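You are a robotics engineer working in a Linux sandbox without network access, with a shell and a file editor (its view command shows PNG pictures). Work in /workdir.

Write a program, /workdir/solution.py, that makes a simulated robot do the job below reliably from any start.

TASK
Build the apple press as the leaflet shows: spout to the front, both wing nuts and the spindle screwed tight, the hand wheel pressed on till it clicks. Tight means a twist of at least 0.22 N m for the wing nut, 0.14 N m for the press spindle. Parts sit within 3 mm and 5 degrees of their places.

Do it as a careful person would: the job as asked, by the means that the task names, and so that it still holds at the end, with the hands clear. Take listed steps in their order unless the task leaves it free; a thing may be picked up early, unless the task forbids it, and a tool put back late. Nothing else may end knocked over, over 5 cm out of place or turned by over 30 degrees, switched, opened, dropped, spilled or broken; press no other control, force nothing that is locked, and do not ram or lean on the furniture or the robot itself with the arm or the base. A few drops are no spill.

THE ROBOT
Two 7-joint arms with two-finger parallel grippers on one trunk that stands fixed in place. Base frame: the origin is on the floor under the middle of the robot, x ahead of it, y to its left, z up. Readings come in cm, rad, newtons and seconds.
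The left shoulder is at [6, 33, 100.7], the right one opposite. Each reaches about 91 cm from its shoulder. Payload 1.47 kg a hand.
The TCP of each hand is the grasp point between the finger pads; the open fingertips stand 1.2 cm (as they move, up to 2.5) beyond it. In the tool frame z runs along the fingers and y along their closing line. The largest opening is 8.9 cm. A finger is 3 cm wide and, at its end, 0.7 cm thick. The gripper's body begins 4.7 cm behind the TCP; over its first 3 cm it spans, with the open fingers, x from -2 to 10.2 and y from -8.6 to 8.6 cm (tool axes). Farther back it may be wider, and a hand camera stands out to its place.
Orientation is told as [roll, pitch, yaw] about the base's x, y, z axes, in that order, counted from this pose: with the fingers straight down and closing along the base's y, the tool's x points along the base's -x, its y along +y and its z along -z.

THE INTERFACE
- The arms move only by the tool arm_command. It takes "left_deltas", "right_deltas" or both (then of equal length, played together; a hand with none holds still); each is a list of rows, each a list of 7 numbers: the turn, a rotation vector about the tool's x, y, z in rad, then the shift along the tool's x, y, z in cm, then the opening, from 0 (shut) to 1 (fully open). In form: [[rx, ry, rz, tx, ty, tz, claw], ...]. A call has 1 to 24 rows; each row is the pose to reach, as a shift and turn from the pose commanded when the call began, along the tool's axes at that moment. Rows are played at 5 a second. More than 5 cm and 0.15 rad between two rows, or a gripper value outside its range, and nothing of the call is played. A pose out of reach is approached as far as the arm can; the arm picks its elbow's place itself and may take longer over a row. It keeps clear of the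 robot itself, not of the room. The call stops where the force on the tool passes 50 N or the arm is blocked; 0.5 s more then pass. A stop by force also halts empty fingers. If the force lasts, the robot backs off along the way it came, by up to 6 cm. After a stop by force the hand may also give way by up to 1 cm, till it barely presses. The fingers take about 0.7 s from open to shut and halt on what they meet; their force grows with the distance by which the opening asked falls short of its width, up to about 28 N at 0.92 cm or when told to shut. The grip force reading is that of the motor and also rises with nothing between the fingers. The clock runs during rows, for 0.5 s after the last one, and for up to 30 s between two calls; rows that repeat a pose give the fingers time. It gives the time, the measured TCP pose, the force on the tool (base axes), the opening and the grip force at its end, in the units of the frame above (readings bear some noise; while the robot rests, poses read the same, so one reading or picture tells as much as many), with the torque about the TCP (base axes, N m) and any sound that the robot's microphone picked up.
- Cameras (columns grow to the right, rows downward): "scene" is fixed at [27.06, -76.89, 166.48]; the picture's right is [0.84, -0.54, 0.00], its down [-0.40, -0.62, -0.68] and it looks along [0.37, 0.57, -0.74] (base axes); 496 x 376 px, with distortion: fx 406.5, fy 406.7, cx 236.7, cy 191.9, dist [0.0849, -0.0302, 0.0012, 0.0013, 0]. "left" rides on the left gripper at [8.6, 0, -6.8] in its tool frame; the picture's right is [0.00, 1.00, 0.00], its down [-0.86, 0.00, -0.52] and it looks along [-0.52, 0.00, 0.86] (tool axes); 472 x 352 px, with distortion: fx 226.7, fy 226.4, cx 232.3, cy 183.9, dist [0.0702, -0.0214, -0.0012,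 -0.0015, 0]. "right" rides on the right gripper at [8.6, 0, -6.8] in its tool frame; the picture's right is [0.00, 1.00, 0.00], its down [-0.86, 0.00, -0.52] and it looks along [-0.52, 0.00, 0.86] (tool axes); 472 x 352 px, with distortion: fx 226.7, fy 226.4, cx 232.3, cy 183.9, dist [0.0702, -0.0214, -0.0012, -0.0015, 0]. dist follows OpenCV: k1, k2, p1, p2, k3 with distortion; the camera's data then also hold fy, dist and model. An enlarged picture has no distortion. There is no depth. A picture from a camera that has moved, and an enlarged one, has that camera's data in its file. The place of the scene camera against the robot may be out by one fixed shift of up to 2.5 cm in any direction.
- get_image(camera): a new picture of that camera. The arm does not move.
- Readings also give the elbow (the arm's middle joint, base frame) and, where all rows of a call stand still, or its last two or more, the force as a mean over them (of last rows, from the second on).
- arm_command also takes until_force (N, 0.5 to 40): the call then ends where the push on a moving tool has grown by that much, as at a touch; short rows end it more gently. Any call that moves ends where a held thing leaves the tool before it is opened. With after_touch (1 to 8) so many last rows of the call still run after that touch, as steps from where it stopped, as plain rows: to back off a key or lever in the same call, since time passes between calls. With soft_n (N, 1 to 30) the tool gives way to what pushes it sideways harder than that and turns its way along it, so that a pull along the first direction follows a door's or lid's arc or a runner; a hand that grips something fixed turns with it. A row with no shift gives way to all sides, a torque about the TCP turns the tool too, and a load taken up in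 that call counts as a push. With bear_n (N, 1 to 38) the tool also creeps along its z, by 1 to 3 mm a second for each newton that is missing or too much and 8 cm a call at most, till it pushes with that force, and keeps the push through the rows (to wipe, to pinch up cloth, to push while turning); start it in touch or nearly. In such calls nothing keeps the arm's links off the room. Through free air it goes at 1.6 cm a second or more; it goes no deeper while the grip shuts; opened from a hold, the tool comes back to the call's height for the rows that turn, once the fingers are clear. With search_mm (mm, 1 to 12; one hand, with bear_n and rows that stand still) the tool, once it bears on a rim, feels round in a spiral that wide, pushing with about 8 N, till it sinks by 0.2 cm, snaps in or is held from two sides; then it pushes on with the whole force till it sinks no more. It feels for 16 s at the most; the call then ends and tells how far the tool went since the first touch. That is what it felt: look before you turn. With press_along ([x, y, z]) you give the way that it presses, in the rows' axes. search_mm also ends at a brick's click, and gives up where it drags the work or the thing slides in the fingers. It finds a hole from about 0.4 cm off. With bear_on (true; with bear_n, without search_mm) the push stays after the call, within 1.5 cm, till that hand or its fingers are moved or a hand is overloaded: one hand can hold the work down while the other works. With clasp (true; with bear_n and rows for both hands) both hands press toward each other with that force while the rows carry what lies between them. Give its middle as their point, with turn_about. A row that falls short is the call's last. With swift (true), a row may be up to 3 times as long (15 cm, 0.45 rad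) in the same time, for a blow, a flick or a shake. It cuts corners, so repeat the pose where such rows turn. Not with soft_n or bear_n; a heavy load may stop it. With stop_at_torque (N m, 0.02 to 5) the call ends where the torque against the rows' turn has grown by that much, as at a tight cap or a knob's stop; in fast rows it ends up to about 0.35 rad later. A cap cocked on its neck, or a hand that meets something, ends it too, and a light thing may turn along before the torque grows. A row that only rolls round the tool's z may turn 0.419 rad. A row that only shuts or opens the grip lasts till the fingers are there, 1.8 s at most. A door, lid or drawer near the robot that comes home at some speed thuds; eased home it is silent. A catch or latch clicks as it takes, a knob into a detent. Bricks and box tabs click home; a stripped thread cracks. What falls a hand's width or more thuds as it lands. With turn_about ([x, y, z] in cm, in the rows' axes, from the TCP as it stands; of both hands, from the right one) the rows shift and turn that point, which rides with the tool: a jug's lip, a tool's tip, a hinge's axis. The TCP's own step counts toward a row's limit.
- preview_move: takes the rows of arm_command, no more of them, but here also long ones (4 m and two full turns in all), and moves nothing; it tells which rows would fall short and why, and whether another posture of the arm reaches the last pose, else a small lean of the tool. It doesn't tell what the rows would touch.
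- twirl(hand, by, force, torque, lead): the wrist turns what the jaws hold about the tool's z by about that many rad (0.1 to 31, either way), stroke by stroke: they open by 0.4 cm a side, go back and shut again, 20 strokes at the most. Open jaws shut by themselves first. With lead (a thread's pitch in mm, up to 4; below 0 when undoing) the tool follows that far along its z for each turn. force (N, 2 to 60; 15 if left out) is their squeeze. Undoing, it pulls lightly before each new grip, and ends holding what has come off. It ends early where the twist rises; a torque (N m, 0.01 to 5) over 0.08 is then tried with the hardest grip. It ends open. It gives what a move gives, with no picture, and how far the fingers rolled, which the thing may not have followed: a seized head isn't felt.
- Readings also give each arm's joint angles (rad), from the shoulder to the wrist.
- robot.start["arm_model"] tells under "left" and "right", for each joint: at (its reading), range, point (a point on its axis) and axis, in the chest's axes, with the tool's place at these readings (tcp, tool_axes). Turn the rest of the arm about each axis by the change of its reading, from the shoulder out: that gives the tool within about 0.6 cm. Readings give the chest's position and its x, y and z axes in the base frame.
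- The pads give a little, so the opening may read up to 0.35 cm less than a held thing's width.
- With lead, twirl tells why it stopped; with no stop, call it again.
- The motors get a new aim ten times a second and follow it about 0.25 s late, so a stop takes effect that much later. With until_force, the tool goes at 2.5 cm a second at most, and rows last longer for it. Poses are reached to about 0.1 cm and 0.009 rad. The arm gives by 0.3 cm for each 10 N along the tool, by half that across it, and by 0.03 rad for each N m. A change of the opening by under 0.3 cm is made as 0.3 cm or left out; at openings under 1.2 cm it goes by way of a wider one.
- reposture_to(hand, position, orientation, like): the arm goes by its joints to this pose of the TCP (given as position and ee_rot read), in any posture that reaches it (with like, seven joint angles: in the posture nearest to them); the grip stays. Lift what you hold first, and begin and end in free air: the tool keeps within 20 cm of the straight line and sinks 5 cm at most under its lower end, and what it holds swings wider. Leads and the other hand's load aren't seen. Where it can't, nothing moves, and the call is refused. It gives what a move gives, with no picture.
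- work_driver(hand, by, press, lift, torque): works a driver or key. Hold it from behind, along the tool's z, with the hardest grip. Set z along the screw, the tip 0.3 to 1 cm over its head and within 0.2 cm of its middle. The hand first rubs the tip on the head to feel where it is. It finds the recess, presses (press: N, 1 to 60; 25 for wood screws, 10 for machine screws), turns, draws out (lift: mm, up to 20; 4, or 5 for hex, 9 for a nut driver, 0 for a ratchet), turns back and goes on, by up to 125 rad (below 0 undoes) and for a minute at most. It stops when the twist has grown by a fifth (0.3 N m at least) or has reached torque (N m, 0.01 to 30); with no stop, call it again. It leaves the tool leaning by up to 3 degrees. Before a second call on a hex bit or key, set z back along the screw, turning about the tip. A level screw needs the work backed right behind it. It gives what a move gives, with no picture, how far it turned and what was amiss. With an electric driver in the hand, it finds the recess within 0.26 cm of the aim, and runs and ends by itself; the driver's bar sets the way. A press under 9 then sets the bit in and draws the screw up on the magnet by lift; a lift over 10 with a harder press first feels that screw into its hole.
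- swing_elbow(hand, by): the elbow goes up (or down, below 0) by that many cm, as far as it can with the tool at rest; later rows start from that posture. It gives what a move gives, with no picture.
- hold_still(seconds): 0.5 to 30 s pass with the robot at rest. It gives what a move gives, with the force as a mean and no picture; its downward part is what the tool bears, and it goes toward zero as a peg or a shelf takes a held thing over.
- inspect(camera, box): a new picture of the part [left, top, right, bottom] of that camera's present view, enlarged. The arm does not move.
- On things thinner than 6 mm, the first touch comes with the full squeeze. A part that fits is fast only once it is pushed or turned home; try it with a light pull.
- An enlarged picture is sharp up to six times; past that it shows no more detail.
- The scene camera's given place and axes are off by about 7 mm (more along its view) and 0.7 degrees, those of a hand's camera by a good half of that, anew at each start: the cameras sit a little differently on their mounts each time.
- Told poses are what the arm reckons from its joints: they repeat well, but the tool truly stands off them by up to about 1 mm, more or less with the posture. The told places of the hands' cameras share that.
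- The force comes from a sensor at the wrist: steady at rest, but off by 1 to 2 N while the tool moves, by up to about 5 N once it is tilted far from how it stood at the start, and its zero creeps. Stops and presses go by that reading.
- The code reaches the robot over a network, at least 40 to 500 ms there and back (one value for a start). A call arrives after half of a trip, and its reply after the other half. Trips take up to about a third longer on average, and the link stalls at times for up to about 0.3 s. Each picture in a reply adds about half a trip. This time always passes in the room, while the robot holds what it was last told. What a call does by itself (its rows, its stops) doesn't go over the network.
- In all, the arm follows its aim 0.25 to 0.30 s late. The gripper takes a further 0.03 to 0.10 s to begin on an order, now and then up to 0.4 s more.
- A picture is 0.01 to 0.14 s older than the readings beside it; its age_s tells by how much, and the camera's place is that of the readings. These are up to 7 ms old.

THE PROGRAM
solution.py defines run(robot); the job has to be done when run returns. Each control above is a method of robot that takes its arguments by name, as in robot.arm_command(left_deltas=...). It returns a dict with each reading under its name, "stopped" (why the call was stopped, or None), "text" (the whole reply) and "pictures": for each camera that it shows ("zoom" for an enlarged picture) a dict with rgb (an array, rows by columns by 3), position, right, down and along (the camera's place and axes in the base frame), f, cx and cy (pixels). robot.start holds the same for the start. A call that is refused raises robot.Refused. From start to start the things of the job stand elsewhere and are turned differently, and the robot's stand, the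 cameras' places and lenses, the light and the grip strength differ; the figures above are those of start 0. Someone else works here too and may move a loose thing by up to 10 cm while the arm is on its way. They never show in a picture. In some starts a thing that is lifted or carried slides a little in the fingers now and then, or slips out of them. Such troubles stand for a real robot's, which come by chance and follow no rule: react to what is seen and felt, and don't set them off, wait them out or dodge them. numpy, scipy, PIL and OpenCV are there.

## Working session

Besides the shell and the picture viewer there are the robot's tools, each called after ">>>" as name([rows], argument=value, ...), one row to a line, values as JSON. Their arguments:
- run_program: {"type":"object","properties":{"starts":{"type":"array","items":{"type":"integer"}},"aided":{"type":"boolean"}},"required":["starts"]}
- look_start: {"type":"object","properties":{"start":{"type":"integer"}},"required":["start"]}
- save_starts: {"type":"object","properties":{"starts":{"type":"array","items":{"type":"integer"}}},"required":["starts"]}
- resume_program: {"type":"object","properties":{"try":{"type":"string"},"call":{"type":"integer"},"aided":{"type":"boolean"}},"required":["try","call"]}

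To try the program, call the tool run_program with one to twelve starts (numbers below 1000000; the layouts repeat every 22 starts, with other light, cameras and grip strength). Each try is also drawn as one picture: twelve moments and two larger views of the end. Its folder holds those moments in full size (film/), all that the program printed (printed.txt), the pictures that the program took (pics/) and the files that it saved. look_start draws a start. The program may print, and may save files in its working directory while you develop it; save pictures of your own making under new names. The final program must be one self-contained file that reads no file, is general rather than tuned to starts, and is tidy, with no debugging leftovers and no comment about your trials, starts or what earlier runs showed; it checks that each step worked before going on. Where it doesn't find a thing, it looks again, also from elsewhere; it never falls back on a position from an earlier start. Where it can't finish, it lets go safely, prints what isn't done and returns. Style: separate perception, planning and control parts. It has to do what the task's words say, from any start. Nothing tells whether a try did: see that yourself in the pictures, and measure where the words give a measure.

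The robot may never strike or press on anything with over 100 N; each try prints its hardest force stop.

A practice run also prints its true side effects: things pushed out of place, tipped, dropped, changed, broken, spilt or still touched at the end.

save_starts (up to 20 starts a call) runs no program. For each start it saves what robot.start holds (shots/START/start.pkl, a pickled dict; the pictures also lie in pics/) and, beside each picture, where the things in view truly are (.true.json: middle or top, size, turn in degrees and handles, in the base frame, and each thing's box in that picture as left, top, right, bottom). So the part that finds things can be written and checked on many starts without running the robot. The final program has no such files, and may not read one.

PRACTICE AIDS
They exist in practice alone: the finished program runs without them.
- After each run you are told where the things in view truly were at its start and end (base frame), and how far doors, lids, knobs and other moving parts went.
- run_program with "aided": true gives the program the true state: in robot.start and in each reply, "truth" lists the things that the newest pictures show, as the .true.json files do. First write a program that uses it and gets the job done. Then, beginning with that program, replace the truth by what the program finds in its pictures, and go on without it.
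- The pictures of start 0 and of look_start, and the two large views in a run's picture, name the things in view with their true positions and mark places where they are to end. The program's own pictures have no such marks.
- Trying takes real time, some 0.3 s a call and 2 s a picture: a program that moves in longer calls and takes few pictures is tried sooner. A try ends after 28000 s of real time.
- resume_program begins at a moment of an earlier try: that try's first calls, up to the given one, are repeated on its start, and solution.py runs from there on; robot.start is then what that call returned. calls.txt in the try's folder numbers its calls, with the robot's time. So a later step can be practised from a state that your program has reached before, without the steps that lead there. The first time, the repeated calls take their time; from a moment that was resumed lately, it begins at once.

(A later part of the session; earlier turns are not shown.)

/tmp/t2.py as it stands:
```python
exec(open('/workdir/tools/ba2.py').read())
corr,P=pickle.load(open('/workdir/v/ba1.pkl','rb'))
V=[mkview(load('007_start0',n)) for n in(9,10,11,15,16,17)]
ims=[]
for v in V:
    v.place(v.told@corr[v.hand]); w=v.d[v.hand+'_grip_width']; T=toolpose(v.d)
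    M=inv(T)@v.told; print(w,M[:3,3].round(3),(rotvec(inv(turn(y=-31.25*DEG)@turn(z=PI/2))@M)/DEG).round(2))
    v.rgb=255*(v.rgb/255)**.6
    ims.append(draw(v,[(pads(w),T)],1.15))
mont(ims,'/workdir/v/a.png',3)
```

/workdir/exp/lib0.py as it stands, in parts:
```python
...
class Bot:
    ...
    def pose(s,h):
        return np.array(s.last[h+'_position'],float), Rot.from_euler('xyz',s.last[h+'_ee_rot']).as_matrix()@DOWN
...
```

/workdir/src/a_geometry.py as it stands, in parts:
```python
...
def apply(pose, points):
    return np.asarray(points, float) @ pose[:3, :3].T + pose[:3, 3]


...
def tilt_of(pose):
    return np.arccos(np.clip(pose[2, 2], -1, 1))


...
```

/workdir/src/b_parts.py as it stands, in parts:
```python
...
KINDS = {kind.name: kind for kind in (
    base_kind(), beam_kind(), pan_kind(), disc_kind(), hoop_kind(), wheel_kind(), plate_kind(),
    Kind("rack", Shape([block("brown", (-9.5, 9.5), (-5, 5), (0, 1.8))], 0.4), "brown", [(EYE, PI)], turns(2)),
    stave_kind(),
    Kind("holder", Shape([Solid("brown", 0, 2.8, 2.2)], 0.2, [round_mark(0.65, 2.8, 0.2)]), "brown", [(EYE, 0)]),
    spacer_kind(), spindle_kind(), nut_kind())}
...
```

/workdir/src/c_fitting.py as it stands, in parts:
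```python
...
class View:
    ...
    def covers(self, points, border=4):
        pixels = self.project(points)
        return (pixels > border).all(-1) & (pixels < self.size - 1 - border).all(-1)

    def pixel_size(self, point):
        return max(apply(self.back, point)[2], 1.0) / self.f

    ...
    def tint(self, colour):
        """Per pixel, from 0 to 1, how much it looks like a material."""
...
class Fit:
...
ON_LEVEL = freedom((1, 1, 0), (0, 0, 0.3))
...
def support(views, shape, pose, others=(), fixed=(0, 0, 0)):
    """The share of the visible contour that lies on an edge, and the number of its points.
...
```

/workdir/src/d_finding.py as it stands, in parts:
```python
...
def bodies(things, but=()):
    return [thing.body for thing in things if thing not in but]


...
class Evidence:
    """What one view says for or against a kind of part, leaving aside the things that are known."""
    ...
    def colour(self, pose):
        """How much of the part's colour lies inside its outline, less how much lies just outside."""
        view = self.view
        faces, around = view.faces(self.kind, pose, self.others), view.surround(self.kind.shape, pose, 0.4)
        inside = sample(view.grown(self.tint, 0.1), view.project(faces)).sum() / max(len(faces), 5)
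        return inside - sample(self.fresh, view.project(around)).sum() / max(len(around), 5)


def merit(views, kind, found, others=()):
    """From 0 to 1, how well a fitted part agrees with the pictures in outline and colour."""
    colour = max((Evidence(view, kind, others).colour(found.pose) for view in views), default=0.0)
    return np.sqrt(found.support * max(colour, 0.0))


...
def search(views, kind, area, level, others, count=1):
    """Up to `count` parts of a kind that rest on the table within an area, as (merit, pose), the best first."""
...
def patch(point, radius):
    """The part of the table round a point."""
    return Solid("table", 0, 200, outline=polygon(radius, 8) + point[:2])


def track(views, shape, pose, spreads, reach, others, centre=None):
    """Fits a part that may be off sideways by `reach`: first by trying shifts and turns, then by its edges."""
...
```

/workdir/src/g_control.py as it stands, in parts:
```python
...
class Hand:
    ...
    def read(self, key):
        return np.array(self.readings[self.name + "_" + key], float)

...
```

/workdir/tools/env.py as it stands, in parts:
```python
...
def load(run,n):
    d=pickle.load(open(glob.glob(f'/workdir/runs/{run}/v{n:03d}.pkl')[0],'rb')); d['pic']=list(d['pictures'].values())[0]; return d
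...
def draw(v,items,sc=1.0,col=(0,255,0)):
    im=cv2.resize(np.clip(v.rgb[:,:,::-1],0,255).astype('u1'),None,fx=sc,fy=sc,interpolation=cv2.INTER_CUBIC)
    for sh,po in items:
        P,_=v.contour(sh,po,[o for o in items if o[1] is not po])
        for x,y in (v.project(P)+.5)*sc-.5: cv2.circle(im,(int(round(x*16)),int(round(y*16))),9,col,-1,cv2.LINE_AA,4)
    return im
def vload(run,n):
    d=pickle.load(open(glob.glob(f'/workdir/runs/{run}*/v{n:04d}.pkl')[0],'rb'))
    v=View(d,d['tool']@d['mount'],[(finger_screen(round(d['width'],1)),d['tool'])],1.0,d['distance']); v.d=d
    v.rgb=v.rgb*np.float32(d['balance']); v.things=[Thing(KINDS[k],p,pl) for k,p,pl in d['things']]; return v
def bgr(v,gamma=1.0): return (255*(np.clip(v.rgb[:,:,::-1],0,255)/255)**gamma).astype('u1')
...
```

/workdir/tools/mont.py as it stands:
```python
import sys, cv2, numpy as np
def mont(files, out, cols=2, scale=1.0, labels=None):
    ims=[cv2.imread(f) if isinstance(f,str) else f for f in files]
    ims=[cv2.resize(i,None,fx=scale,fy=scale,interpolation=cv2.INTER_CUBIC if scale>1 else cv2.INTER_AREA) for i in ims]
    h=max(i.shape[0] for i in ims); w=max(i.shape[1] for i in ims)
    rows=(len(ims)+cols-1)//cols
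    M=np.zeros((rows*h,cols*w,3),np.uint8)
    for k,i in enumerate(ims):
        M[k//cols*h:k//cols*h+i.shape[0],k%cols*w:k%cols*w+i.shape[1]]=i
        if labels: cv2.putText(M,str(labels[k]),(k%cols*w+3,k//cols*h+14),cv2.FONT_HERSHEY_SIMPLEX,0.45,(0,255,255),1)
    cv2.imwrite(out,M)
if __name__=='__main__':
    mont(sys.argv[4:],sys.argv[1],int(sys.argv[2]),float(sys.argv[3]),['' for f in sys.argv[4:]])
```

```bash
cd /workdir && cat src/c_fitting.py; cat dev/hooks.py dev/t2.py
```

```text
# ======================================================================================
# Perception: fitting shapes to pictures
# ======================================================================================

TABLE_GREY = 150.0


def ramp(value, zero, one):
    return np.clip((value - zero) / (one - zero), 0, 1)


class View:
    """An undistorted picture, the true pose of its camera and the things that ride in front of it."""

    def __init__(self, picture, pose, riders=(), balance=1.0, distance=48.0):
        self.rgb = np.asarray(picture["rgb"], np.float32) * np.float32(balance)
        self.f, self.centre = picture["f"], np.array([picture["cx"], picture["cy"]])
        self.size = np.array(self.rgb.shape[1::-1])
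        self.riders, self.scale = list(riders), distance / self.f
        self.place(pose)
        self._smooth, self._flow, self._tints = {}, {}, {}

    def place(self, pose):
        self.pose, self.back, self.eye = pose, inv(pose), pose[:3, 3]

    def project(self, points):
        p = apply(self.back, points)
        return self.centre + self.f * p[..., :2] / np.maximum(p[..., 2:], 1e-3)

    def covers(self, points, border=4):
        pixels = self.project(points)
        return (pixels > border).all(-1) & (pixels < self.size - 1 - border).all(-1)

    def pixel_size(self, point):
        return max(apply(self.back, point)[2], 1.0) / self.f

    def on_level(self, pixels, z):
        """Where the pixels' lines of sight meet the height z."""
        rays = np.concatenate([(pixels - self.centre) / self.f, np.ones_like(pixels[..., :1])], -1)
        rays = rays @ self.pose[:3, :3].T
        return self.eye + rays * (z - self.eye[2]) / np.minimum(rays[..., 2:], -1e-3)

    def smooth(self, blur):
        blur = max(0.8, round(2 * blur) / 2)
        if blur not in self._smooth:
            self._smooth[blur] = cv2.GaussianBlur(self.rgb, (0, 0), blur)
        return self._smooth[blur]

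    def blurred(self, image, length, least=0.7):
        return cv2.GaussianBlur(image, (0, 0), max(least, length / self.scale))

    def grown(self, image, length):
        """The picture with its bright parts grown, or shrunk, by a length in cm."""
        width = 1 + 2 * int(min(abs(length) / self.scale + 0.5, 20))
        return (cv2.dilate if length > 0 else cv2.erode)(image, np.ones((width, width), np.uint8))

    def flow(self, blur):
        """Per pixel, the doubled direction of the colour gradient: length 1 at an edge, 0 on a plain face."""
        blur = max(1.0, round(2 * blur) / 2)
        if blur not in self._flow:
            image = self.smooth(max(0.8, 0.5 * blur))
            dx, dy = (cv2.Sobel(image, cv2.CV_32F, *order, scale=0.125) for order in ((1, 0), (0, 1)))
            xx, yy, xy = (dx * dx).sum(2), (dy * dy).sum(2), (dx * dy).sum(2)
            faint = (4.0 / max(1.0, 0.5 * blur)) ** 2
            flow = np.dstack([xx - yy, 2 * xy]) / (xx + yy + faint)[..., None]
            self._flow[blur] = cv2.GaussianBlur(flow, (0, 0), 0.5 * blur)
        return self._flow[blur]

    def tint(self, colour):
        """Per pixel, from 0 to 1, how much it looks like a material."""
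        if not self._tints:
            logs = np.log(self.smooth(1.0) / TABLE_GREY + 0.03)
            red, yellow, light = logs[..., 0] - logs[..., 1], logs[..., 1] - logs[..., 2], logs.mean(2)
            grey = ramp(np.hypot(red, yellow), 0.2, 0.1)
            plain = np.log(self.rgb.mean(2) + 12)
            busy = self.blurred(np.abs(self.blurred(plain, 0.05) - self.blurred(plain, 0.14, 1.4)), 0.12)
            self._tints = {
                "table": grey * ramp(light, -0.9, -0.6),
                "blue": ramp(yellow, -0.06, -0.16),
                "steel": grey * ramp(busy - np.percentile(busy, 35), 0.005, 0.022),
                "green": ramp(red, -0.08, -0.2),
                "red": ramp(red, 0.25, 0.45) * ramp(red - 2 * yellow, 0, 0.25),
                "brown": ramp(red, 0.12, 0.25) * ramp(light, -0.1, -0.35) * ramp(yellow - red, 0.2, 0.0),
                "wood": ramp(yellow, 0.08, 0.17) * ramp(yellow, 0.75, 0.55) * ramp(red, -0.05, 0.03) * ramp(light, -0.8, -0.5),
                "brass": ramp(yellow, 0.2, 0.4) * ramp(yellow - red, 0.1, 0.25)}
        return self._tints[colour]

    def in_sight(self, shape, pose, local, others):
        """Which of a shape's own points lie in the picture and are hidden by nothing."""
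        points = apply(pose, local)
        seen = self.covers(points)
        seen[seen] = ~shape.hides(local[seen], apply(inv(pose), self.eye))
        middle = apply(pose, shape.middle) - self.eye
        for other, at in itertools.chain(self.riders, others):
            to_other = apply(at, other.middle) - self.eye
            along = np.clip(to_other @ middle / (middle @ middle), 0, 1)
            if seen.any() and np.linalg.norm(to_other - along * middle) < other.extent + along * shape.extent:
                back = inv(at)
                seen[seen] = ~other.hides(apply(back, points[seen]), apply(back, self.eye))
        return seen

    def contour(self, shape, pose, others=(), limit=2000):
        """The visible outline and creases of a shape: points and tangents in the base frame."""
        rows = shape.edges
        sight = apply(inv(pose), self.eye) - rows[:, :3]
        a, b = (sight * rows[:, 6:9]).sum(1) > 0, (sight * rows[:, 9:12]).sum(1) > 0
        rows = thinned(rows[(a ^ b) | (a & (rows[:, 12] > 0))], limit)
        rows = moved_rows(pose, rows[self.in_sight(shape, pose, rows[:, :3], others), :6])
        return rows[:, :3], rows[:, 3:]

    def faces(self, kind, pose, others=(), limit=200):
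        """Points on the visible faces of a part that have its main colour."""
        shape = kind.shape
        facing = (unit(apply(inv(pose), self.eye) - shape.points) * shape.skin[:, 3:]).sum(1) > 0.25
        local = thinned(shape.points[facing & (shape.colours == kind.colour)], limit)
        return apply(pose, local[self.in_sight(shape, pose, local, others)])

    def silhouettes(self, bodies):
        """1 where the picture shows one of the bodies, else 0."""
        mask = np.zeros(self.size[::-1], np.uint8)
        for shape, pose in bodies:
            for solid in shape.solids:
                corners = apply(pose, solid.corners)
                if apply(self.back, corners)[:, 2].min() > 2:
                    pixels = np.clip(self.project(corners), -4000, 4000).round().astype(np.int32)
                    cv2.fillConvexPoly(mask, cv2.convexHull(pixels), 1)
        return mask

    def surround(self, shape, pose, distance, limit=48):
        """Points that lie a distance outside a shape's outline in the picture."""
        lines, _ = cv2.findContours(self.grown(self.silhouettes([(shape, pose)]), distance), cv2.RETR_EXTERNAL,
                                    cv2.CHAIN_APPROX_NONE)
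        pixels = thinned(np.vstack([np.zeros((0, 2))] + [line[:, 0] for line in lines]), limit)
        depth = apply(self.back @ pose, shape.middle)[2]
        return apply(self.pose, depth * np.column_stack([(pixels - self.centre) / self.f, np.ones(len(pixels))]))

    def across(self, points, tangents):
        """Pixels of contour points and the unit normals of the contour there."""
        pixels = self.project(points)
        along = unit(self.project(points + 0.01 * tangents) - pixels)
        return pixels, along[:, ::-1] * (-1, 1)

    def nearest_edges(self, pixels, normals, reach):
        """Offset along each normal to the best edge within `reach` pixels, and that edge's strength (0 to 1)."""
        step = max(0.6, reach / 8)
        offsets = step * np.arange(-10, 11)
        image, along = self.smooth(0.6 * step), normals[:, ::-1] * (1, -1)
        line = pixels[:, None] + offsets[:, None] * normals[:, None]
        strips = [sample(image, line + side * max(1.5, step) * along[:, None]) for side in (-1, 0, 1)]
        profile = sum(strips) / 3
        slope = np.linalg.norm(profile[:, 2:] - profile[:, :-2], axis=2)
        askew = np.linalg.norm(strips[2] - strips[0], axis=2)[:, 2:-2] * step / max(1.5, step)
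        left, mid, right = slope[:, :-2], slope[:, 1:-1], slope[:, 2:]
        strength = mid / (mid + 8.0 + 2 * askew) * ((mid >= left) & (mid > right))
        best = np.argmax(strength * np.sqrt(np.sqrt(mid)) * np.exp(-(offsets[2:-2] / reach) ** 2), axis=1)
        pick = np.arange(len(pixels)), best
        fine = 0.5 * (left[pick] - right[pick]) / np.minimum(left[pick] - 2 * mid[pick] + right[pick], -1e-6)
        return offsets[2:-2][best] + step * np.clip(fine, -0.5, 0.5), strength[pick]

    def measure(self, shape, pose, reach, others, centre):
        """Per contour point: its miss (cm), its weight, and the miss's change with a small shift and turn."""
        points, tangents = self.contour(shape, pose, others)
        if len(points) < 3:
            return np.zeros(0), np.zeros(0), np.zeros((0, 6))
        pixels, normals = self.across(points, tangents)
        pixel = self.pixel_size(points.mean(0))
        offset, strength = self.nearest_edges(pixels, normals, max(2.0, reach / pixel))
        p = apply(self.back, points)
        plane = np.column_stack([normals, -(normals * p[:, :2]).sum(1) / p[:, 2]]) @ self.pose[:3, :3].T
        return offset * p[:, 2] / self.f, strength, np.hstack([plane, np.cross(points - centre, plane)])


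def sample(image, pixels):
    """The picture's values at pixels that are given in an array of any shape."""
    flat = np.asarray(pixels, np.float32).reshape(-1, 2)
    sheet = np.pad(flat, ((0, 256 - len(flat) % 256), (0, 0))).reshape(-1, 256, 2)
    values = cv2.remap(image, sheet, None, cv2.INTER_LINEAR, borderMode=cv2.BORDER_REPLICATE)
    return values.reshape((-1,) + image.shape[2:])[:len(flat)].reshape(pixels.shape[:-1] + image.shape[2:])


@dataclass
class Fit:
    pose: np.ndarray
    support: float
    count: int

    @property
    def evidence(self):
        return (self.support - 0.3) * self.count


def freedom(shifts, turns, axes=EYE):
    """How far a pose may be off: spreads of shift (cm) and turn (rad) along the axes of a frame."""
    spreads = np.zeros((6, 6))
    spreads[:3, :3], spreads[3:, 3:] = axes[:3, :3] * shifts, axes[:3, :3] * turns
    return spreads


ON_LEVEL = freedom((1, 1, 0), (0, 0, 0.3))
NEAR_LEVEL = freedom((1, 1, 0.05), (0, 0, 0.01))
AS_LEFT = freedom((1, 1, 0), (0, 0, 0.03))
NEAR_UPRIGHT = freedom((1, 1, 1), (0.02, 0.02, 0.3))
ON_AXIS = freedom((0.04, 0.04, 0.5), (0, 0, 0.3))


def reaches(first, last=0.06):
    return np.geomspace(max(first, last), last, 4 + int(2.5 * np.log2(max(first, last) / last)))


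def weigh(miss, strength, reach, pixel):
    scale = max(0.5 * reach, 0.7 * pixel)
    return strength ** 2 / (1 + (miss / scale) ** 2) ** 2 / (4 * scale) ** 2


def fit(views, shape, pose, spreads=ON_LEVEL, reach=0.4, others=(), centre=None):
    """Moves a pose, as far as `spreads` allows, till the shape's contour lies on the pictures' edges."""
    anchor = shape.middle if centre is None else centre
    total = np.zeros(6)
    for window in reaches(reach):
        middle = apply(pose, anchor)
        normal, pull = np.eye(6), -total
        for view in views:
            miss, strength, change = view.measure(shape, pose, window, others, middle)
            weight, change = weigh(miss, strength, window, view.pixel_size(middle)), change @ spreads
            normal += change.T @ (change * weight[:, None])
            pull += change.T @ (weight * miss)
        step = np.linalg.solve(normal, pull)
        total += step
        move = spreads @ step
        pose = shift(*move[:3]) @ about(middle, turn(*move[3:])) @ pose
    return Fit(pose, *support(views, shape, pose, others))


def support(views, shape, pose, others=(), fixed=(0, 0, 0)):
    """The share of the visible contour that lies on an edge, and the number of its points.

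    Points that tell only of the direction `fixed` do not count.
    """
    hits, count, middle = 0.0, 0.0, apply(pose, shape.middle)
    for view in views:
        miss, strength, change = view.measure(shape, pose, 0.08, others, middle)
        tolerance, weights = max(0.06, view.pixel_size(middle)), 1 - (unit(change[:, :3]) @ fixed) ** 2
        hits += (weights * np.clip(2.5 * strength - 0.5, 0, 1) * np.exp(-(miss / tolerance) ** 4)).sum()
        count += weights.sum()
    return hits / max(count, 8), count


def sweep(view, shape, pose, offsets, step, others=(), limit=150):
    """Per shift of a pose and per contour point, from -1 to 1, how well it follows an edge of the picture."""
    points, tangents = view.contour(shape, pose, others, limit)
    if len(points) < 8:
        return np.zeros((len(offsets), 1))
    _, normals = view.across(points, tangents)
    doubled = np.column_stack([normals[:, 0] ** 2 - normals[:, 1] ** 2, 2 * normals[:, 0] * normals[:, 1]])
    flow = view.flow(min(8.0, 0.8 * step / view.pixel_size(points.mean(0))))
    pixels = view.project(points + offsets[:, None])
    return (sample(flow, pixels) * doubled).sum(2) * ((pixels > 0) & (pixels < view.size)).all(2)


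def lattice(step, *halves):
    axes = [step * np.arange(-int(half / step), int(half / step) + 1) for half in halves]
    return np.stack(np.meshgrid(*axes, indexing="ij"), -1).reshape(-1, len(halves))


def finger_views(shots):
    """Pictures of a hand's own fingers, given as (picture, opening), as (view, tool pose, shape)."""
    return [(View(picture, CAMERA_MOUNT), EYE, finger_outline(round(opening, 2))) for picture, opening in shots]


def rough_mount(fingers):
    offsets = lattice(0.1, 1.3, 1.3, 1.3)
    scores = sum(sweep(view, shape, EYE, offsets, 0.1, limit=90).mean(1) for view, _, shape in fingers)
    return shift(*-offsets[np.argmax(scores)]) @ CAMERA_MOUNT


def adjust_mount(mount, fingers, sights=(), pose=EYE):
    """Refines the camera's pose on the hand, and with it the pose of a thing that was seen from several sides.

    `fingers` and `sights` are (view, tool pose, shape); the fingers' shape stands still in the tool frame.
    """
    spreads = np.zeros((12, 12))
    spreads[:6, :6], spreads[6:, 6:] = freedom((2, 2, 2), (0.05, 0.05, 0.05)), freedom((3, 3, 3), (0.003, 0.003, 1))
    total = np.zeros(12)
    for window in np.geomspace(0.15, 0.03, 14):
        normal, pull = np.eye(12), -total
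        for k, (view, tool, shape) in enumerate(list(fingers) + list(sights)):
            own = k < len(fingers)
            at, reach = (EYE, window) if own else (pose, 3 * window)
            view.place(tool @ mount)
            miss, strength, change = view.measure(shape, at, reach, (), at[:3, 3])
            about_tool = change[:, 3:] + np.cross(at[:3, 3] - tool[:3, 3], change[:, :3])
            change = np.hstack([-change[:, :3] @ tool[:3, :3], -about_tool @ tool[:3, :3], change * (not own)]) @ spreads
            weight = weigh(miss, strength, reach, view.pixel_size(at[:3, 3]))
            normal += change.T @ (change * weight[:, None])
            pull += change.T @ (weight * miss)
        step = np.linalg.solve(normal, pull)
        total += step
        move = spreads @ step
        mount = shift(*move[:3]) @ turn(*move[3:6]) @ mount
        pose = shift(*move[6:9]) @ about(pose[:3, 3], turn(*move[9:])) @ pose
    return mount, pose, min(support([view], shape, EYE)[0] for view, _, shape in fingers)


# ---- development hooks ----
import pickle, time, base64, zlib
np.set_printoptions(suppress=True, linewidth=220, precision=3)
class Dev:
    calls = 0; n = 0; truth = {}; keep = True; log = None; full = None
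def say(*a):
    t = ' '.join(str(x) for x in a)
    if Dev.log is None: Dev.log = open('log.txt', 'w')
    Dev.log.write('[%d] %s\n' % (Dev.calls, t)); Dev.log.flush()
class Spy:
    def __init__(s, robot): s._r = robot; s.start = robot.start; s.Refused = robot.Refused; s.note(robot.start)
    def note(s, reply):
        if reply.get('truth'): Dev.truth = reply['truth']
    def __getattr__(s, name):
        f = getattr(s._r, name)
        def g(**k):
            Dev.calls += 1
            try: r = f(**k)
            except s._r.Refused as e:
                say('REFUSED', name, e); raise
            s.note(r)
            h = k.get('hand') or ('left' if 'left_deltas' in k else 'right' if 'right_deltas' in k else None)
            if h:
                if Dev.full is None: Dev.full = open('full.txt', 'w')
                rows = k.get(h + '_deltas')
                Dev.full.write('[%d] t%.1f %s %s %s -> %s %s w%s F%s T%s g%s\n' % (Dev.calls, r['t'], h[0], name[:4], ('n%d %s' % (len(rows), np.round(rows[-1], 3))) if rows else '', r[h + '_position'], r[h + '_ee_rot'], r[h + '_grip_width'], r[h + '_ft_force'], r[h + '_ft_torque'], r[h + '_gripper_force'])); Dev.full.flush()
            lines = [l for l in r.get('text', '').split('\n') if l and not l.startswith(('left_', 'right_', 'chest', 't:', 'truth')) and 'joints allow a turn' not in l and 'times; it has an f' not in l]
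            if lines:
                say(name, {a: b for a, b in k.items() if 'deltas' not in a and a not in ('position', 'orientation', 'like')}, '->', ' | '.join(lines).replace("the force on the tool changed by as much as was asked; the commanded pose now lies on the row's line, as far along as the tool got", 'TOUCH')[:420])
            return r
        return g
def true_poses(name):
    out = []
    for t in Dev.truth or []:
        if t['name'].split()[-1] == name:
            P = shift(*t['centre'][:2], t['foot_top_z'][0]) @ turn(z=t['yaw'] * DEG)
            out.append((P @ shift(0, 1.6) if name == 'pan' else P, t))
    return out
def vs_truth(thing, pose=None):
    pose = thing.pose if pose is None else pose
    T = true_poses(thing.kind.name)
    if not T: return ''
    mid = apply(pose, thing.kind.shape.middle)
    if thing.kind.name == 'pan': mid = apply(pose, (0, -1.6, 1.2))
    P, t = min(T, key=lambda e: np.linalg.norm(np.array(e[1]['centre']) - mid))
    per = {'disc': 45, 'wheel': 72, 'pan': 360, 'base': 360}.get(thing.kind.name, 180)
    return 'err %s yaw %.1f (true tilt %s)' % (np.round(mid - t['centre'], 2), wrap(yaw_of(pose) / DEG - t['yaw'], per), t.get('tilt'))
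def ps(p): return '%s y%.1f t%.1f' % (np.round(p[:3, 3], 2), yaw_of(p) / DEG, tilt_of(p) / DEG)
def dp(a, b):
    return '%s %s' % (np.round(b[:3, 3] - a[:3, 3], 3), np.round(rotvec(b @ inv(a)) / DEG, 2))
def overlay(view, items, tag):
    if not Dev.keep: return
    im = cv2.resize(np.clip(view.rgb[:, :, ::-1], 0, 255).astype('u1'), None, fx=1, fy=1)
    for sh, po in items:
        P, _ = view.contour(sh, po, [o for o in items if o[1] is not po])
        for x, y in view.project(P): cv2.circle(im, (int(round(x * 16)), int(round(y * 16))), 8, (0, 255, 0), -1, cv2.LINE_AA, 4)
    cv2.putText(im, '%d %s' % (Dev.calls, tag), (3, 14), cv2.FONT_HERSHEY_SIMPLEX, 0.5, (0, 255, 255), 1)
    cv2.imwrite('o%04d_%s.jpg' % (Dev.calls, tag), im, [cv2.IMWRITE_JPEG_QUALITY, 88])
_look = Hand.look
def look(self, *a, **k):
    v = Dev.view = _look(self, *a, **k)
    if Dev.keep:
        pickle.dump(dict(rgb=np.clip(v.rgb / np.float32(self.balance) + .5, 0, 255).astype('u1'), f=v.f, cx=v.centre[0], cy=v.centre[1], tool=self.pose, mount=self.mount, balance=self.balance, width=self.width, distance=v.scale * v.f,
                         things=[(t.kind.name, t.pose, t.placed) for t in Dev.scene.things], truth=Dev.truth), open('v%04d.pkl' % Dev.calls, 'wb'))
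    return v
Hand.look = look
_refit = Lookout.refit
def refit(self, hand, thing, *a, **k):
    v, f = _refit(self, hand, thing, *a, **k)
    say('refit', thing.kind.name, 'sup %.2f n%d' % (f.support, f.count), dp(thing.pose, f.pose), vs_truth(thing, f.pose))
    overlay(v, [(thing.kind.shape, f.pose)] + bodies(self.scene.things, [thing]), 'fit_' + thing.kind.name)
    return v, f
Lookout.refit = refit
_cg = Lookout.check_grasp
def check_grasp(self, hand, *a, **k):
    g = hand.grasp; f = _cg(self, hand, *a, **k)
    say('grasp', hand.load.kind.name, 'sup %.2f n%d' % (f.support, f.count), 'tool-frame', dp(g, hand.grasp), 'w', hand.width, vs_truth(hand.load))
    overlay(Dev.view, bodies(self.scene.things), 'held_' + hand.load.kind.name)
    return f
Lookout.check_grasp = check_grasp
_tr = Mover._travel
def _travel(self, hand, goal, joints, *a):
    c = Dev.calls; _tr(self, hand, goal, joints, *a)
    say('travel', hand.name, np.round(goal[:3, 3], 1), 'calls', Dev.calls - c, 'miss', dp(goal, hand.pose), 'dq %.2f' % np.abs(hand.joints - joints).max())
Mover._travel = _travel
def snapshot(mover, tag):
    sc = mover.scene
    st = dict(level=sc.level, table=sc.table.outline, things=[(t.kind.name, t.pose, t.placed) for t in sc.things], hosts=[sc.things.index(t.host) if t.host in sc.things else None for t in sc.things], calls=Dev.calls,
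              hands={n: (h.mount, h.balance, h.claw) for n, h in mover.hands.items()}, start={k: v for k, v in Dev.start.items() if k in ('arm_model', 'chest position', 'chest axes')},
              lens={n: h.lens for n, h in mover.hands.items()}, readings={k: v for k, v in mover.readings.items() if k.startswith(('left_', 'right_'))})
    pickle.dump(st, open('state_%s.pkl' % tag, 'wb')); say('SNAPSHOT', tag)
STATE = None
def prepare(robot):
    robot = Spy(robot)
    st = pickle.loads(zlib.decompress(base64.b64decode(STATE))) if STATE else None
    if st:
        robot.start = {**st['readings'], **robot.start, **st['start'], 'pictures': {n: {**l, 'rgb': np.zeros((352, 472, 3))} for n, l in st['lens'].items()}}
        Dev.calls = st['calls']
    Dev.start = robot.start
    return robot, st
def restore(mover, st):
    Dev.scene = sc = mover.scene
    if st:
        sc.level, sc.table = st['level'], Solid('table', 0, 200, outline=st['table'])
        sc.things += [Thing(KINDS[k], p, pl) for k, p, pl in st['things']]
        for t, k in zip(sc.things, st.get('hosts', [])): t.host = None if k is None else sc.things[k]
        for n, h in mover.hands.items(): h.mount, h.balance, h.claw = st['hands'][n]

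_pt = Hand.pass_through
def pass_through(self, poses, **k):
    q = self.joints
    try: _pt(self, poses, **k)
    except Trouble:
        say('NOT ARRIVED', self.name, ps(self.pose), dp(self.pose, poses[-1]), 'q0', q, 'q', self.joints, 'ik', self.arm.solve(poses[-1])); raise
Hand.pass_through = pass_through
def wrapped(cls, name, note):
    f = getattr(cls, name)
    def g(self, *a, **k):
        r = f(self, *a, **k); t = note(self, r, *a, **k)
        if t: say(name, t)
        return r
    setattr(cls, name, g)
def ft(h): return '%s %s' % (h.read("ft_force"), h.read("ft_torque"))
wrapped(Handler, 'lower', lambda s, r, hand, pose, entry: '%s proud %.2f %s %s %s' % (hand.load.kind.name, r, dp(pose, hand.load.pose), ft(hand), vs_truth(hand.load)))
wrapped(Hand, 'seek', lambda s, r, *a: ps(s.load.pose) + ft(s))
wrapped(Lookout, 'sight', lambda s, r, hand, thing, *a, **k: None if r else 'NOT SEEN ' + thing.kind.name)
wrapped(Lookout, 'study', lambda s, r, thing: '%s %s %s' % (thing.kind.name, r, ps(s.scene.things[-1].pose if r else thing.pose)))
wrapped(Lookout, 'look_near', lambda s, r, kind, *a: '%s %s' % (kind.name, r))
wrapped(Planner, 'routable', lambda s, m, thing, plan: '%s c%.1f %s w%.1f t%.0f>%.0f %s -> %s %s' % (thing.kind.name, m.cost, m.take.hand, m.take.grip.site.width, 180 - tilt_of(m.take.tool) / DEG, 180 - tilt_of(m.leave.tool) / DEG, ps(m.take.part), ps(m.leave.part), m.target.host and m.target.host.kind.name))
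wrapped(Assembly, 'fit_part', lambda s, t, step: 'misfit ' + dp(t.host.pose @ shift(z=step.travel) @ step.place, t.pose))
_work = Assembly.work_on
def work_on(self, step):
    say('=====', step.title, 'cpu %.0f' % time.process_time())
    try: _work(self, step)
    except Trouble as e:
        import traceback; say('TROUBLE', repr(e), [f.name + ':%d' % f.lineno for f in traceback.extract_tb(e.__traceback__)][-4:])
        Dev.troubles += 1
        if Dev.troubles > MAX_TROUBLES: raise SystemExit
        raise
    snapshot(self.mover, step.title.replace(' ', '_'))
    if step.title.replace(' ', '_') == LAST: raise SystemExit
Assembly.work_on = work_on
Dev.troubles, MAX_TROUBLES, FIRST, LAST = 0, 6, None, None
def rel(base, t):
    p = true_place(t, base); return '%s %s y%.1f' % (t.kind.name, np.round((inv(base.pose) @ t.pose)[:2, 3], 2), yaw_of(inv(p) @ t.pose) / DEG)
def true_rel(t):
    B, T = true_poses('base'), true_poses(t.kind.name)
    return np.round((inv(B[0][0]) @ T[0][0])[:2, 3], 2) if B and T else ''
def note_compare(s, r, base, things):
    overlay(Dev.view, bodies(s.scene.things), 'compare')
    return '; '.join('%s true %s' % (rel(base, t), true_rel(t)) for t in things)
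wrapped(Lookout, 'compare', note_compare)
wrapped(Handler, 'nudge', lambda s, r, thing, hold, change: '%s %s w%.1f' % (thing.kind.name, hold.hand, hold.grip.site.width))
def run(robot):
    robot, st = prepare(robot)
    A = Assembly(robot); m = A.mover; restore(m, st)
    try:
        if not st:
            m.unfold(); A.lookout.get_bearings(); snapshot(m, 'found')
            for t in A.scene.things: say('have', t.kind.name, ps(t.pose), vs_truth(t))
        taken = []
        for step in A.steps:
            placed = [t for t in A.scene.of(step.part, True) if t not in taken]
            if not placed: break
            goal = A.scene.one(step.host).pose @ step.place if step.host else placed[0].pose
            t = min(placed, key=lambda t: gap(t.pose, goal)[0]); taken.append(t)
            A.fitted[step] = A.finished[step] = t; t.host = A.scene.one(step.host) if step.host else None
        A.go_on(); A.withdraw()
    except (Trouble, SystemExit) as e:
        import traceback; say('END', repr(e), [f.name + ':%d' % f.lineno for f in traceback.extract_tb(e.__traceback__)][-4:])
    print('undone', [s.title for s in A.undone()][:1], 'cpu %.0f' % time.process_time())
```

```bash
cd /workdir && mkdir -p tmp && cat > tmp/sp.py <<'EOF'
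exec(open('tools/env.py').read())
v=vload('031_start6',92)
print([(t.kind.name,t.pose[:3,3].round(1).tolist()) for t in v.things if t.kind.name in('spindle','holder','base')])
print(v.rgb.shape)
sp=[t for t in v.things if t.kind.name=='spindle']
im=draw(v,[t.body for t in sp],1.5)
cv2.imwrite('tmp/a.png',np.hstack([cv2.resize(bgr(v),None,fx=1.5,fy=1.5,interpolation=cv2.INTER_CUBIC),im]))
EOF
python3 tmp/sp.py
```

```text
[('base', [72.1, -9.6, 74.1]), ('holder', [63.9, -41.9, 74.1]), ('spindle', [60.9, -33.7, 74.6])]
(351, 472, 3)
```

View /workdir/tmp/a.png

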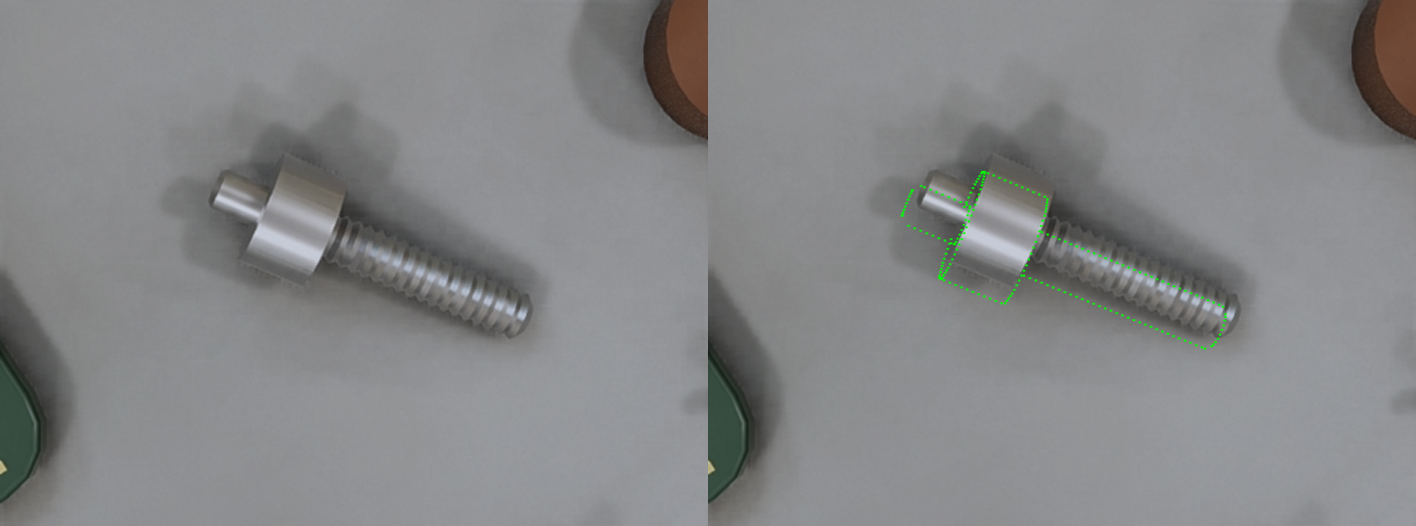

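```bash
cd /workdir && cat > tmp/sp.py <<'EOF'
exec(open('tools/env.py').read())
v=vload('031_start6',92)
K=KINDS['spindle']
sp=[t for t in v.things if t.kind.name=='spindle'][0]
others=bodies(v.things,[sp])
print([ (t['centre'],t.get('yaw'),t.get('tilt'),t.get('size')) for t in v.d['truth'] if 'spindle' in t['name']])
LEAST_MERIT=0.1
r=search([v],K,patch(sp.middle,1.5),74.1,others)
for m,p in r:
    f=Fit(p,*support([v],K.shape,p,others)); print(m,f.support,Evidence(v,K,others).colour(p),apply(p,K.shape.middle))
f=track([v],K.shape,sp.pose,ON_LEVEL,0.8,others); print('track',f.support,merit([v],K,f,others))
im=draw(v,[(K.shape,r[0][1])],1.5)
t=(cv2.resize(v.tint('steel'),None,fx=1.5,fy=1.5)*255).astype('u1')
cv2.imwrite('tmp/a.png',np.hstack([im,np.dstack([t]*3)]))
EOF
python3 tmp/sp.py; grep -l "spindle" runs/0[23]*/log.txt | head -0; grep -h "study spindle" runs/0[23]*/log.txt | sort | uniq | head -40
```

```text
[]
0.47423693774735964 0.3706347989528719 0.6067986 [ 64.069 -31.343  75.282]
track 0.40323927267202164 0.4937087282111554
[134] study spindle False [ 92.59 -13.49  74.6 ] y-11.5 t81.0
[166] study spindle False [ 92.1  -20.63  74.6 ] y91.5 t81.0
[749] study spindle False [93.28 -5.68 74.6 ] y-11.8 t81.0
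[88] study spindle True [ 65.88 -28.05  74.8 ] y-0.7 t0.0
[88] study spindle True [ 66.97 -37.12  74.8 ] y17.0 t0.0
[89] study spindle True [ 58.77 -43.18  74.57] y146.7 t81.0
[89] study spindle True [ 58.81 -56.04  74.54] y164.9 t81.0
[89] study spindle True [ 58.99 -43.32  74.59] y149.0 t81.0
[89] study spindle True [ 64.   -41.95  74.81] y15.2 t0.0
[89] study spindle True [ 64.04 -41.98  74.82] y15.4 t0.0
[90] study spindle True [ 65.89 -28.    74.84] y-0.8 t0.0
[90] study spindle True [ 67.31 -44.37  74.76] y8.8 t0.0
[90] study spindle True [ 67.31 -44.37  74.78] y8.9 t0.0
[92] study spindle False [ 60.88 -33.75  74.6 ] y127.9 t81.0
[92] study spindle True [ 64.54 -39.83  74.85] y9.1 t0.0
```

View /workdir/tmp/a.png

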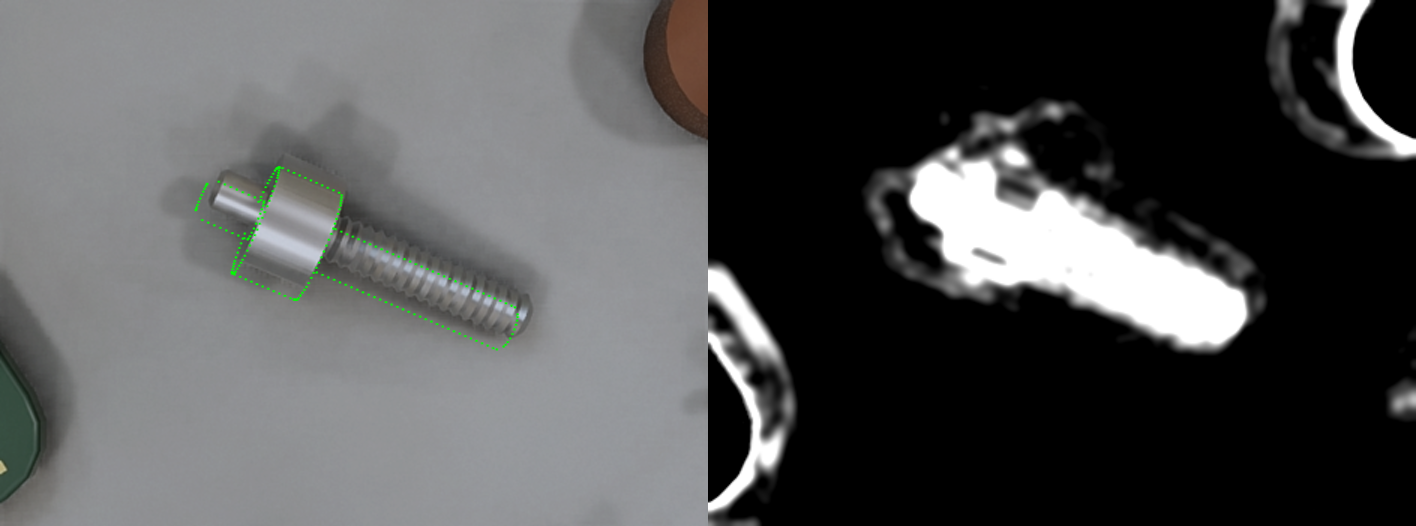

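```bash
cd /workdir && sed -n 60,259p src/a_geometry.py; python3 - <<'EOF'
import json,glob
for s in range(12):
    seen=None
    for c in('scene','left','right'):
        try:
            for t in json.load(open(f'/workdir/shots/{s}/pics/000_{c}.true.json'))['things']:
                if t['name'].split()[-1]=='spindle': seen=t
        except FileNotFoundError: pass
    print(s, seen and {k:seen[k] for k in seen if k not in('box','name')})
EOF
ls runs | tr '\n' ' '; du -sh runs
```

```text
    return Rotation.from_matrix(pose[:3, :3]).as_rotvec()


def yaw_of(pose):
    return np.arctan2(pose[1, 0], pose[0, 0])


def tilt_of(pose):
    return np.arccos(np.clip(pose[2, 2], -1, 1))


def about(point, rotation):
    return shift(*point) @ rotation @ shift(*-np.asarray(point))


def gap(a, b):
    """Distance and angle between two poses."""
    step = inv(a) @ b
    return np.linalg.norm(step[:3, 3]), np.linalg.norm(rotvec(step))


def blend(a, b, share):
    step = inv(a) @ b
    return a @ shift(*share * step[:3, 3]) @ turn(*share * rotvec(step))


def spread(a, b, spacing):
    """Evenly spaced points between a and b, without the ends."""
    a, b = np.asarray(a, float), np.asarray(b, float)
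    count = max(1, int(round(np.linalg.norm(b - a) / spacing)))
    return a + (b - a) * ((np.arange(count) + 0.5) / count)[:, None]


def thinned(rows, limit):
    return rows[np.linspace(0, len(rows) - 1, min(limit, len(rows))).astype(int)]


def rectangle(half_x, half_y, corner=0.0, facets=1):
    """Outline of a rectangle, anticlockwise, with its corners cut or rounded."""
    points = []
    for k, (sx, sy) in enumerate(((1, 1), (-1, 1), (-1, -1), (1, -1))):
        for a in np.linspace(0, PI / 2, facets + 1 if corner else 1) + k * PI / 2:
            points.append((sx * (half_x - corner) + corner * np.cos(a), sy * (half_y - corner) + corner * np.sin(a)))
    return np.array(points)


def polygon(radius, sides):
    a = np.arange(sides) * 2 * PI / sides
    return radius * np.column_stack([np.cos(a), np.sin(a)])


def edge_rows(points, tangent, normal_a, normal_b, crease):
    """Edge samples as rows of: point, tangent, the two faces' normals, and 1 if it shows as a crease."""
    columns = [np.broadcast_to(c, points.shape) for c in (points, tangent, normal_a, normal_b)]
    return np.hstack(columns + [np.full((len(points), 1), float(crease))])


def moved_rows(pose, rows):
    """Rows that begin with a point and go on with directions, taken into another frame."""
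    out = rows.copy()
    for k in range(0, rows.shape[1] - 2, 3):
        out[:, k:k + 3] = rows[:, k:k + 3] @ pose[:3, :3].T
    out[:, :3] += pose[:3, 3]
    return out


def line_mark(outline, z, spacing, at=EYE):
    """Edge samples of a closed outline that is drawn on, or sunk into, an upward face."""
    corners = np.column_stack([outline, np.full(len(outline), z)])
    rows = [edge_rows(spread(a, b, spacing), unit(b - a), UP, UP, True)
            for a, b in zip(corners, np.roll(corners, -1, axis=0))]
    return moved_rows(at, np.vstack(rows))


def round_mark(radius, z, spacing, at=EYE):
    around = np.pad(polygon(1.0, max(20, int(2 * PI * radius / spacing))), ((0, 0), (0, 1)))
    return moved_rows(at, edge_rows(around * radius + UP * z, np.cross(UP, around), UP, UP, True))


class Solid:
    """A ring, a disc or a convex outline, drawn out along z from `low` to `high`."""

    def __init__(self, colour, low, high, radius=None, bore=0.0, outline=None, bevel=(0.0, 0.0), at=EYE):
        self.colour, self.low, self.high, self.bore, self.bevel = colour, low, high, bore, bevel
        self.at, self.back, self.round = at, inv(at), outline is None
        self.outline = polygon(radius, 72) if self.round else np.asarray(outline, float)
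        sides = unit(np.roll(self.outline, -1, axis=0) - self.outline)
        self.normals = np.column_stack([sides[:, 1], -sides[:, 0]])
        self.offsets = (self.normals * self.outline).sum(1)
        self.radius = np.linalg.norm(self.outline, axis=1).max()
        self.middle = apply(at, (0, 0, (low + high) / 2))
        self.extent = np.hypot(self.radius, (high - low) / 2)
        self.corners = apply(at, [(*p, z) for p in thinned(self.outline, 24) for z in (low, high)])

    def distance(self, points):
        """Signed distance of points that are given in the part's frame."""
        p = apply(self.back, points)
        if self.round:
            r = np.hypot(p[:, 0], p[:, 1])
            side = np.maximum(r - self.radius, self.bore - r) if self.bore else r - self.radius
        else:
            side = (p[:, :2] @ self.normals.T - self.offsets).max(1)
        end = np.maximum(self.low - p[:, 2], p[:, 2] - self.high)
        return np.where((side > 0) & (end > 0), np.hypot(side, end), np.maximum(side, end))

    def hides(self, points, eye, shrink):
        """Which of the lines from the points to the eye pass through the solid."""
        p = apply(self.back, points)
        d = apply(self.back, eye) - p
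        dz = np.where(np.abs(d[:, 2]) < 1e-9, 1e-9, d[:, 2])
        ta, tb = (self.low + shrink - p[:, 2]) / dz, (self.high - shrink - p[:, 2]) / dz
        enter, leave = np.maximum(np.minimum(ta, tb), 0), np.minimum(np.maximum(ta, tb), 1)
        p, d = p[:, :2], d[:, :2]
        if self.round:
            nearest = np.clip(-(p * d).sum(1) / ((d * d).sum(1) + 1e-12), enter, np.maximum(enter, leave))
            r = [np.linalg.norm(p + t[:, None] * d, axis=1) for t in (nearest, enter, leave)]
            through = r[0] < self.radius - shrink
            if self.bore:
                through &= np.maximum(r[1], r[2]) > self.bore + shrink
            return through & (enter < leave)
        rate = d @ self.normals.T
        rate[np.abs(rate) < 1e-9] = 1e-9
        t = (self.offsets - shrink - p @ self.normals.T) / rate
        enter = np.maximum(enter, np.where(rate < 0, t, -np.inf).max(1))
        return enter < np.minimum(leave, np.where(rate > 0, t, np.inf).min(1))

    def _walls(self):
        """The outline and, for a ring, the bore: (corners, outward normals of the sides, bevels)."""
        yield self.outline, self.normals, self.bevel
        if self.bore:
            yield self.outline * self.bore / self.radius, -self.normals, (0.0, 0.0)

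    def edges(self, spacing):
        rows = []
        for corners, normals, (foot, top) in self._walls():
            corners, normals = (np.pad(a, ((0, 0), (0, 1))) for a in (corners, normals))
            skip = max(1, min(3, int(spacing / np.linalg.norm(corners[1] - corners[0])))) if self.round else 1
            for k, (a, b, n) in enumerate(zip(corners, np.roll(corners, -1, axis=0), normals)):
                upright = spread(a + UP * (self.low + foot), a + UP * (self.high - top), spacing)
                rows.append(edge_rows(upright, UP, n, normals[k - 1], n @ normals[k - 1] < 0.5))
                if k % skip:
                    continue
                along, tangent = spread(a, b, spacing), unit(b - a)
                for z, out, bevel in ((self.low, -UP, foot), (self.high, UP, top)):
                    if bevel:
                        slope = unit(n + out)
                        rows.append(edge_rows(along + UP * z - out * bevel, tangent, n, slope, False))
                        rows.append(edge_rows(along + UP * z - n * bevel, tangent, slope, out, False))
                    else:
                        rows.append(edge_rows(along + UP * z, tangent, n, out, True))
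        return moved_rows(self.at, np.vstack(rows))

    def skin(self, spacing):
        """Rows of (point, normal) that cover the surface."""
        rows = []
        levels = np.linspace(self.low, self.high, 2 + int((self.high - self.low) / spacing))
        for corners, normals, _ in self._walls():
            skip = max(1, min(9, int(spacing / np.linalg.norm(corners[1] - corners[0])))) if self.round else 1
            for a, b, n in list(zip(corners, np.roll(corners, -1, axis=0), normals))[::skip]:
                for p in np.linspace(a, b, 1 + int(np.linalg.norm(b - a) / spacing), endpoint=False):
                    rows += [(*p, z, *n, 0) for z in levels]
        (x0, y0), (x1, y1) = self.outline.min(0), self.outline.max(0)
        grid = np.array([(x, y, self.low) for x in spread([x0], [x1], spacing)[:, 0]
                         for y in spread([y0], [y1], spacing)[:, 0]])
        grid = grid[self.distance(apply(self.at, grid)) < 1e-6]
        rows += [(x, y, z, 0, 0, up) for x, y, _ in grid for z, up in ((self.low, -1), (self.high, 1))]
        return moved_rows(self.at, np.array(rows))


def block(colour, x, y, z, at=EYE):
    """A box between the given pairs of bounds."""
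    outline = rectangle(abs(x[1] - x[0]) / 2, abs(y[1] - y[0]) / 2)
    return Solid(colour, min(z), max(z), outline=outline, at=at @ shift(np.mean(x), np.mean(y)))


class Shape:
    """A rigid thing made of solids, with the edges that a camera can see on it."""

    def __init__(self, solids, spacing, marks=(), drawn=None):
        self.solids, self.spacing = solids, spacing
        drawn = solids if drawn is None else drawn
        self.edges = np.vstack([np.zeros((0, 13))] + [s.edges(spacing) for s in drawn] + list(marks))
        skins = [s.skin(min(2 * spacing, max(0.5, s.extent / 3))) for s in solids]
        colours = np.concatenate([[s.colour] * len(k) for s, k in zip(solids, skins)])
        skin = np.vstack(skins)
        outside = self.distance(skin[:, :3]) > -0.05
        self.skin, self.colours = skin[outside], colours[outside]
        self.points = self.skin[:, :3]
        self.middle = (self.points.min(0) + self.points.max(0)) / 2
        self.half = self.points.max(0) - self.middle + 0.1
        self.extent = np.linalg.norm(self.points - self.middle, axis=1).max()

    def distance(self, points):
        return np.min([s.distance(points) for s in self.solids], axis=0)

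    def hides(self, points, eye, shrink=0.02):
        hidden = np.zeros(len(points), bool)
        for solid in self.solids:
            hidden |= solid.hides(points, eye, max(solid.bevel) * 0.6 + shrink)
        return hidden
0 None
1 None
2 None
3 None
4 None
5 None
6 None
7 None
8 None
9 None
10 None
11 None
002_start0 003_start0 004_start0 005_start0 006_start3 007_start0 007_start1 007_start10 007_start11 007_start2 007_start3 007_start4 007_start5 007_start6 007_start7 007_start8 007_start9 008_start3 009_start1 009_start4 010_start4 011_start4 012_start4 013_start4 014_start4 015_start4 016_start4 017_start4 018_start4 019_start4 020_start4 021_start4 022_start4 023_start4 024_start4 025_start0 025_start1 025_start2 025_start3 026_start3 027_start0 028_start0 029_start0 029_start1 029_start2 029_start3 030_start1 031_start4 031_start5 031_start6 031_start7 1.8G	runs
```

```bash
cd /workdir && cat > tmp/sp2.py <<'EOF'
exec(open('tools/env.py').read())
K=KINDS['spindle']; out=[]
for f in sorted(glob.glob('runs/0[23]*/v*.pkl')):
    run=f.split('/')[1]
    if run<'025': continue
    d=pickle.load(open(f,'rb'))
    sp=[p for k,p,_ in d['things'] if k=='spindle' and tilt_of(p)>1 and p[2,3]<75 and p[0,3]<85]
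    if not sp: continue
    n=int(f[-8:-4]); v=vload(run,n)
    mid=apply(sp[0],K.shape.middle)
    if v.covers(mid,30) and v.pixel_size(mid)<0.075: out.append((run,n,round(v.pixel_size(mid),3),mid.round(1).tolist()))
print(len(out))
for o in out: print(o)
pickle.dump(out,open('tmp/spviews.pkl','wb'))
EOF
python3 tmp/sp2.py | head -60; grep -h "spindle" runs/029_start[12]/log.txt runs/030_start1/log.txt runs/025_start[12]/log.txt | grep -v "^\[.*\] twirl" | cut -c1-170 | head -40
```

```text
7
('025_start2', 89, np.float64(0.032), [60.9, -39.7, 75.2])
('029_start2', 89, np.float64(0.032), [60.9, -39.7, 75.2])
('029_start2', 407, np.float64(0.068), [61.0, -39.8, 75.2])
('029_start2', 476, np.float64(0.059), [61.0, -39.8, 75.2])
('031_start4', 89, np.float64(0.036), [59.9, -52.2, 75.2])
('031_start4', 625, np.float64(0.018), [59.9, -52.2, 75.2])
('031_start6', 92, np.float64(0.036), [64.0, -31.3, 75.2])
[90] study spindle True [ 67.31 -44.37  74.76] y8.8 t0.0
[94] have spindle [ 67.31 -44.37  74.76] y8.8 t0.0 
[89] study spindle True [ 58.77 -43.18  74.57] y146.7 t81.0
[93] have spindle [ 58.77 -43.18  74.57] y146.7 t81.0 
[605] ===== spindle cpu 152
[605] routable spindle c8.9 right w1.0 t21>60 [ 58.77 -43.18  74.57] y56.7 t81.0 -> [ 64.08 -10.24  86.61] y101.5 t0.0 beam
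[605] ===== spindle cpu 159
[605] routable spindle c8.9 right w1.0 t21>60 [ 58.77 -43.18  74.57] y56.7 t81.0 -> [ 64.08 -10.24  86.61] y101.5 t0.0 beam
[605] ===== spindle cpu 165
[605] routable spindle c8.9 right w1.0 t21>60 [ 58.77 -43.18  74.57] y56.7 t81.0 -> [ 64.08 -10.24  86.61] y101.5 t0.0 beam
[605] ===== spindle cpu 172
[605] routable spindle c8.9 right w1.0 t21>60 [ 58.77 -43.18  74.57] y56.7 t81.0 -> [ 64.08 -10.24  86.61] y101.5 t0.0 beam
[605] ===== spindle cpu 179
[605] routable spindle c8.9 right w1.0 t21>60 [ 58.77 -43.18  74.57] y56.7 t81.0 -> [ 64.08 -10.24  86.61] y101.5 t0.0 beam
[605] ===== spindle cpu 187
[605] routable spindle c8.9 right w1.0 t21>60 [ 58.77 -43.18  74.57] y56.7 t81.0 -> [ 64.08 -10.24  86.61] y101.5 t0.0 beam
[90] study spindle True [ 67.31 -44.37  74.78] y8.9 t0.0
[94] have spindle [ 67.31 -44.37  74.78] y8.9 t0.0 
[89] study spindle True [ 58.99 -43.32  74.59] y149.0 t81.0
[93] have spindle [ 58.99 -43.32  74.59] y149.0 t81.0 
```

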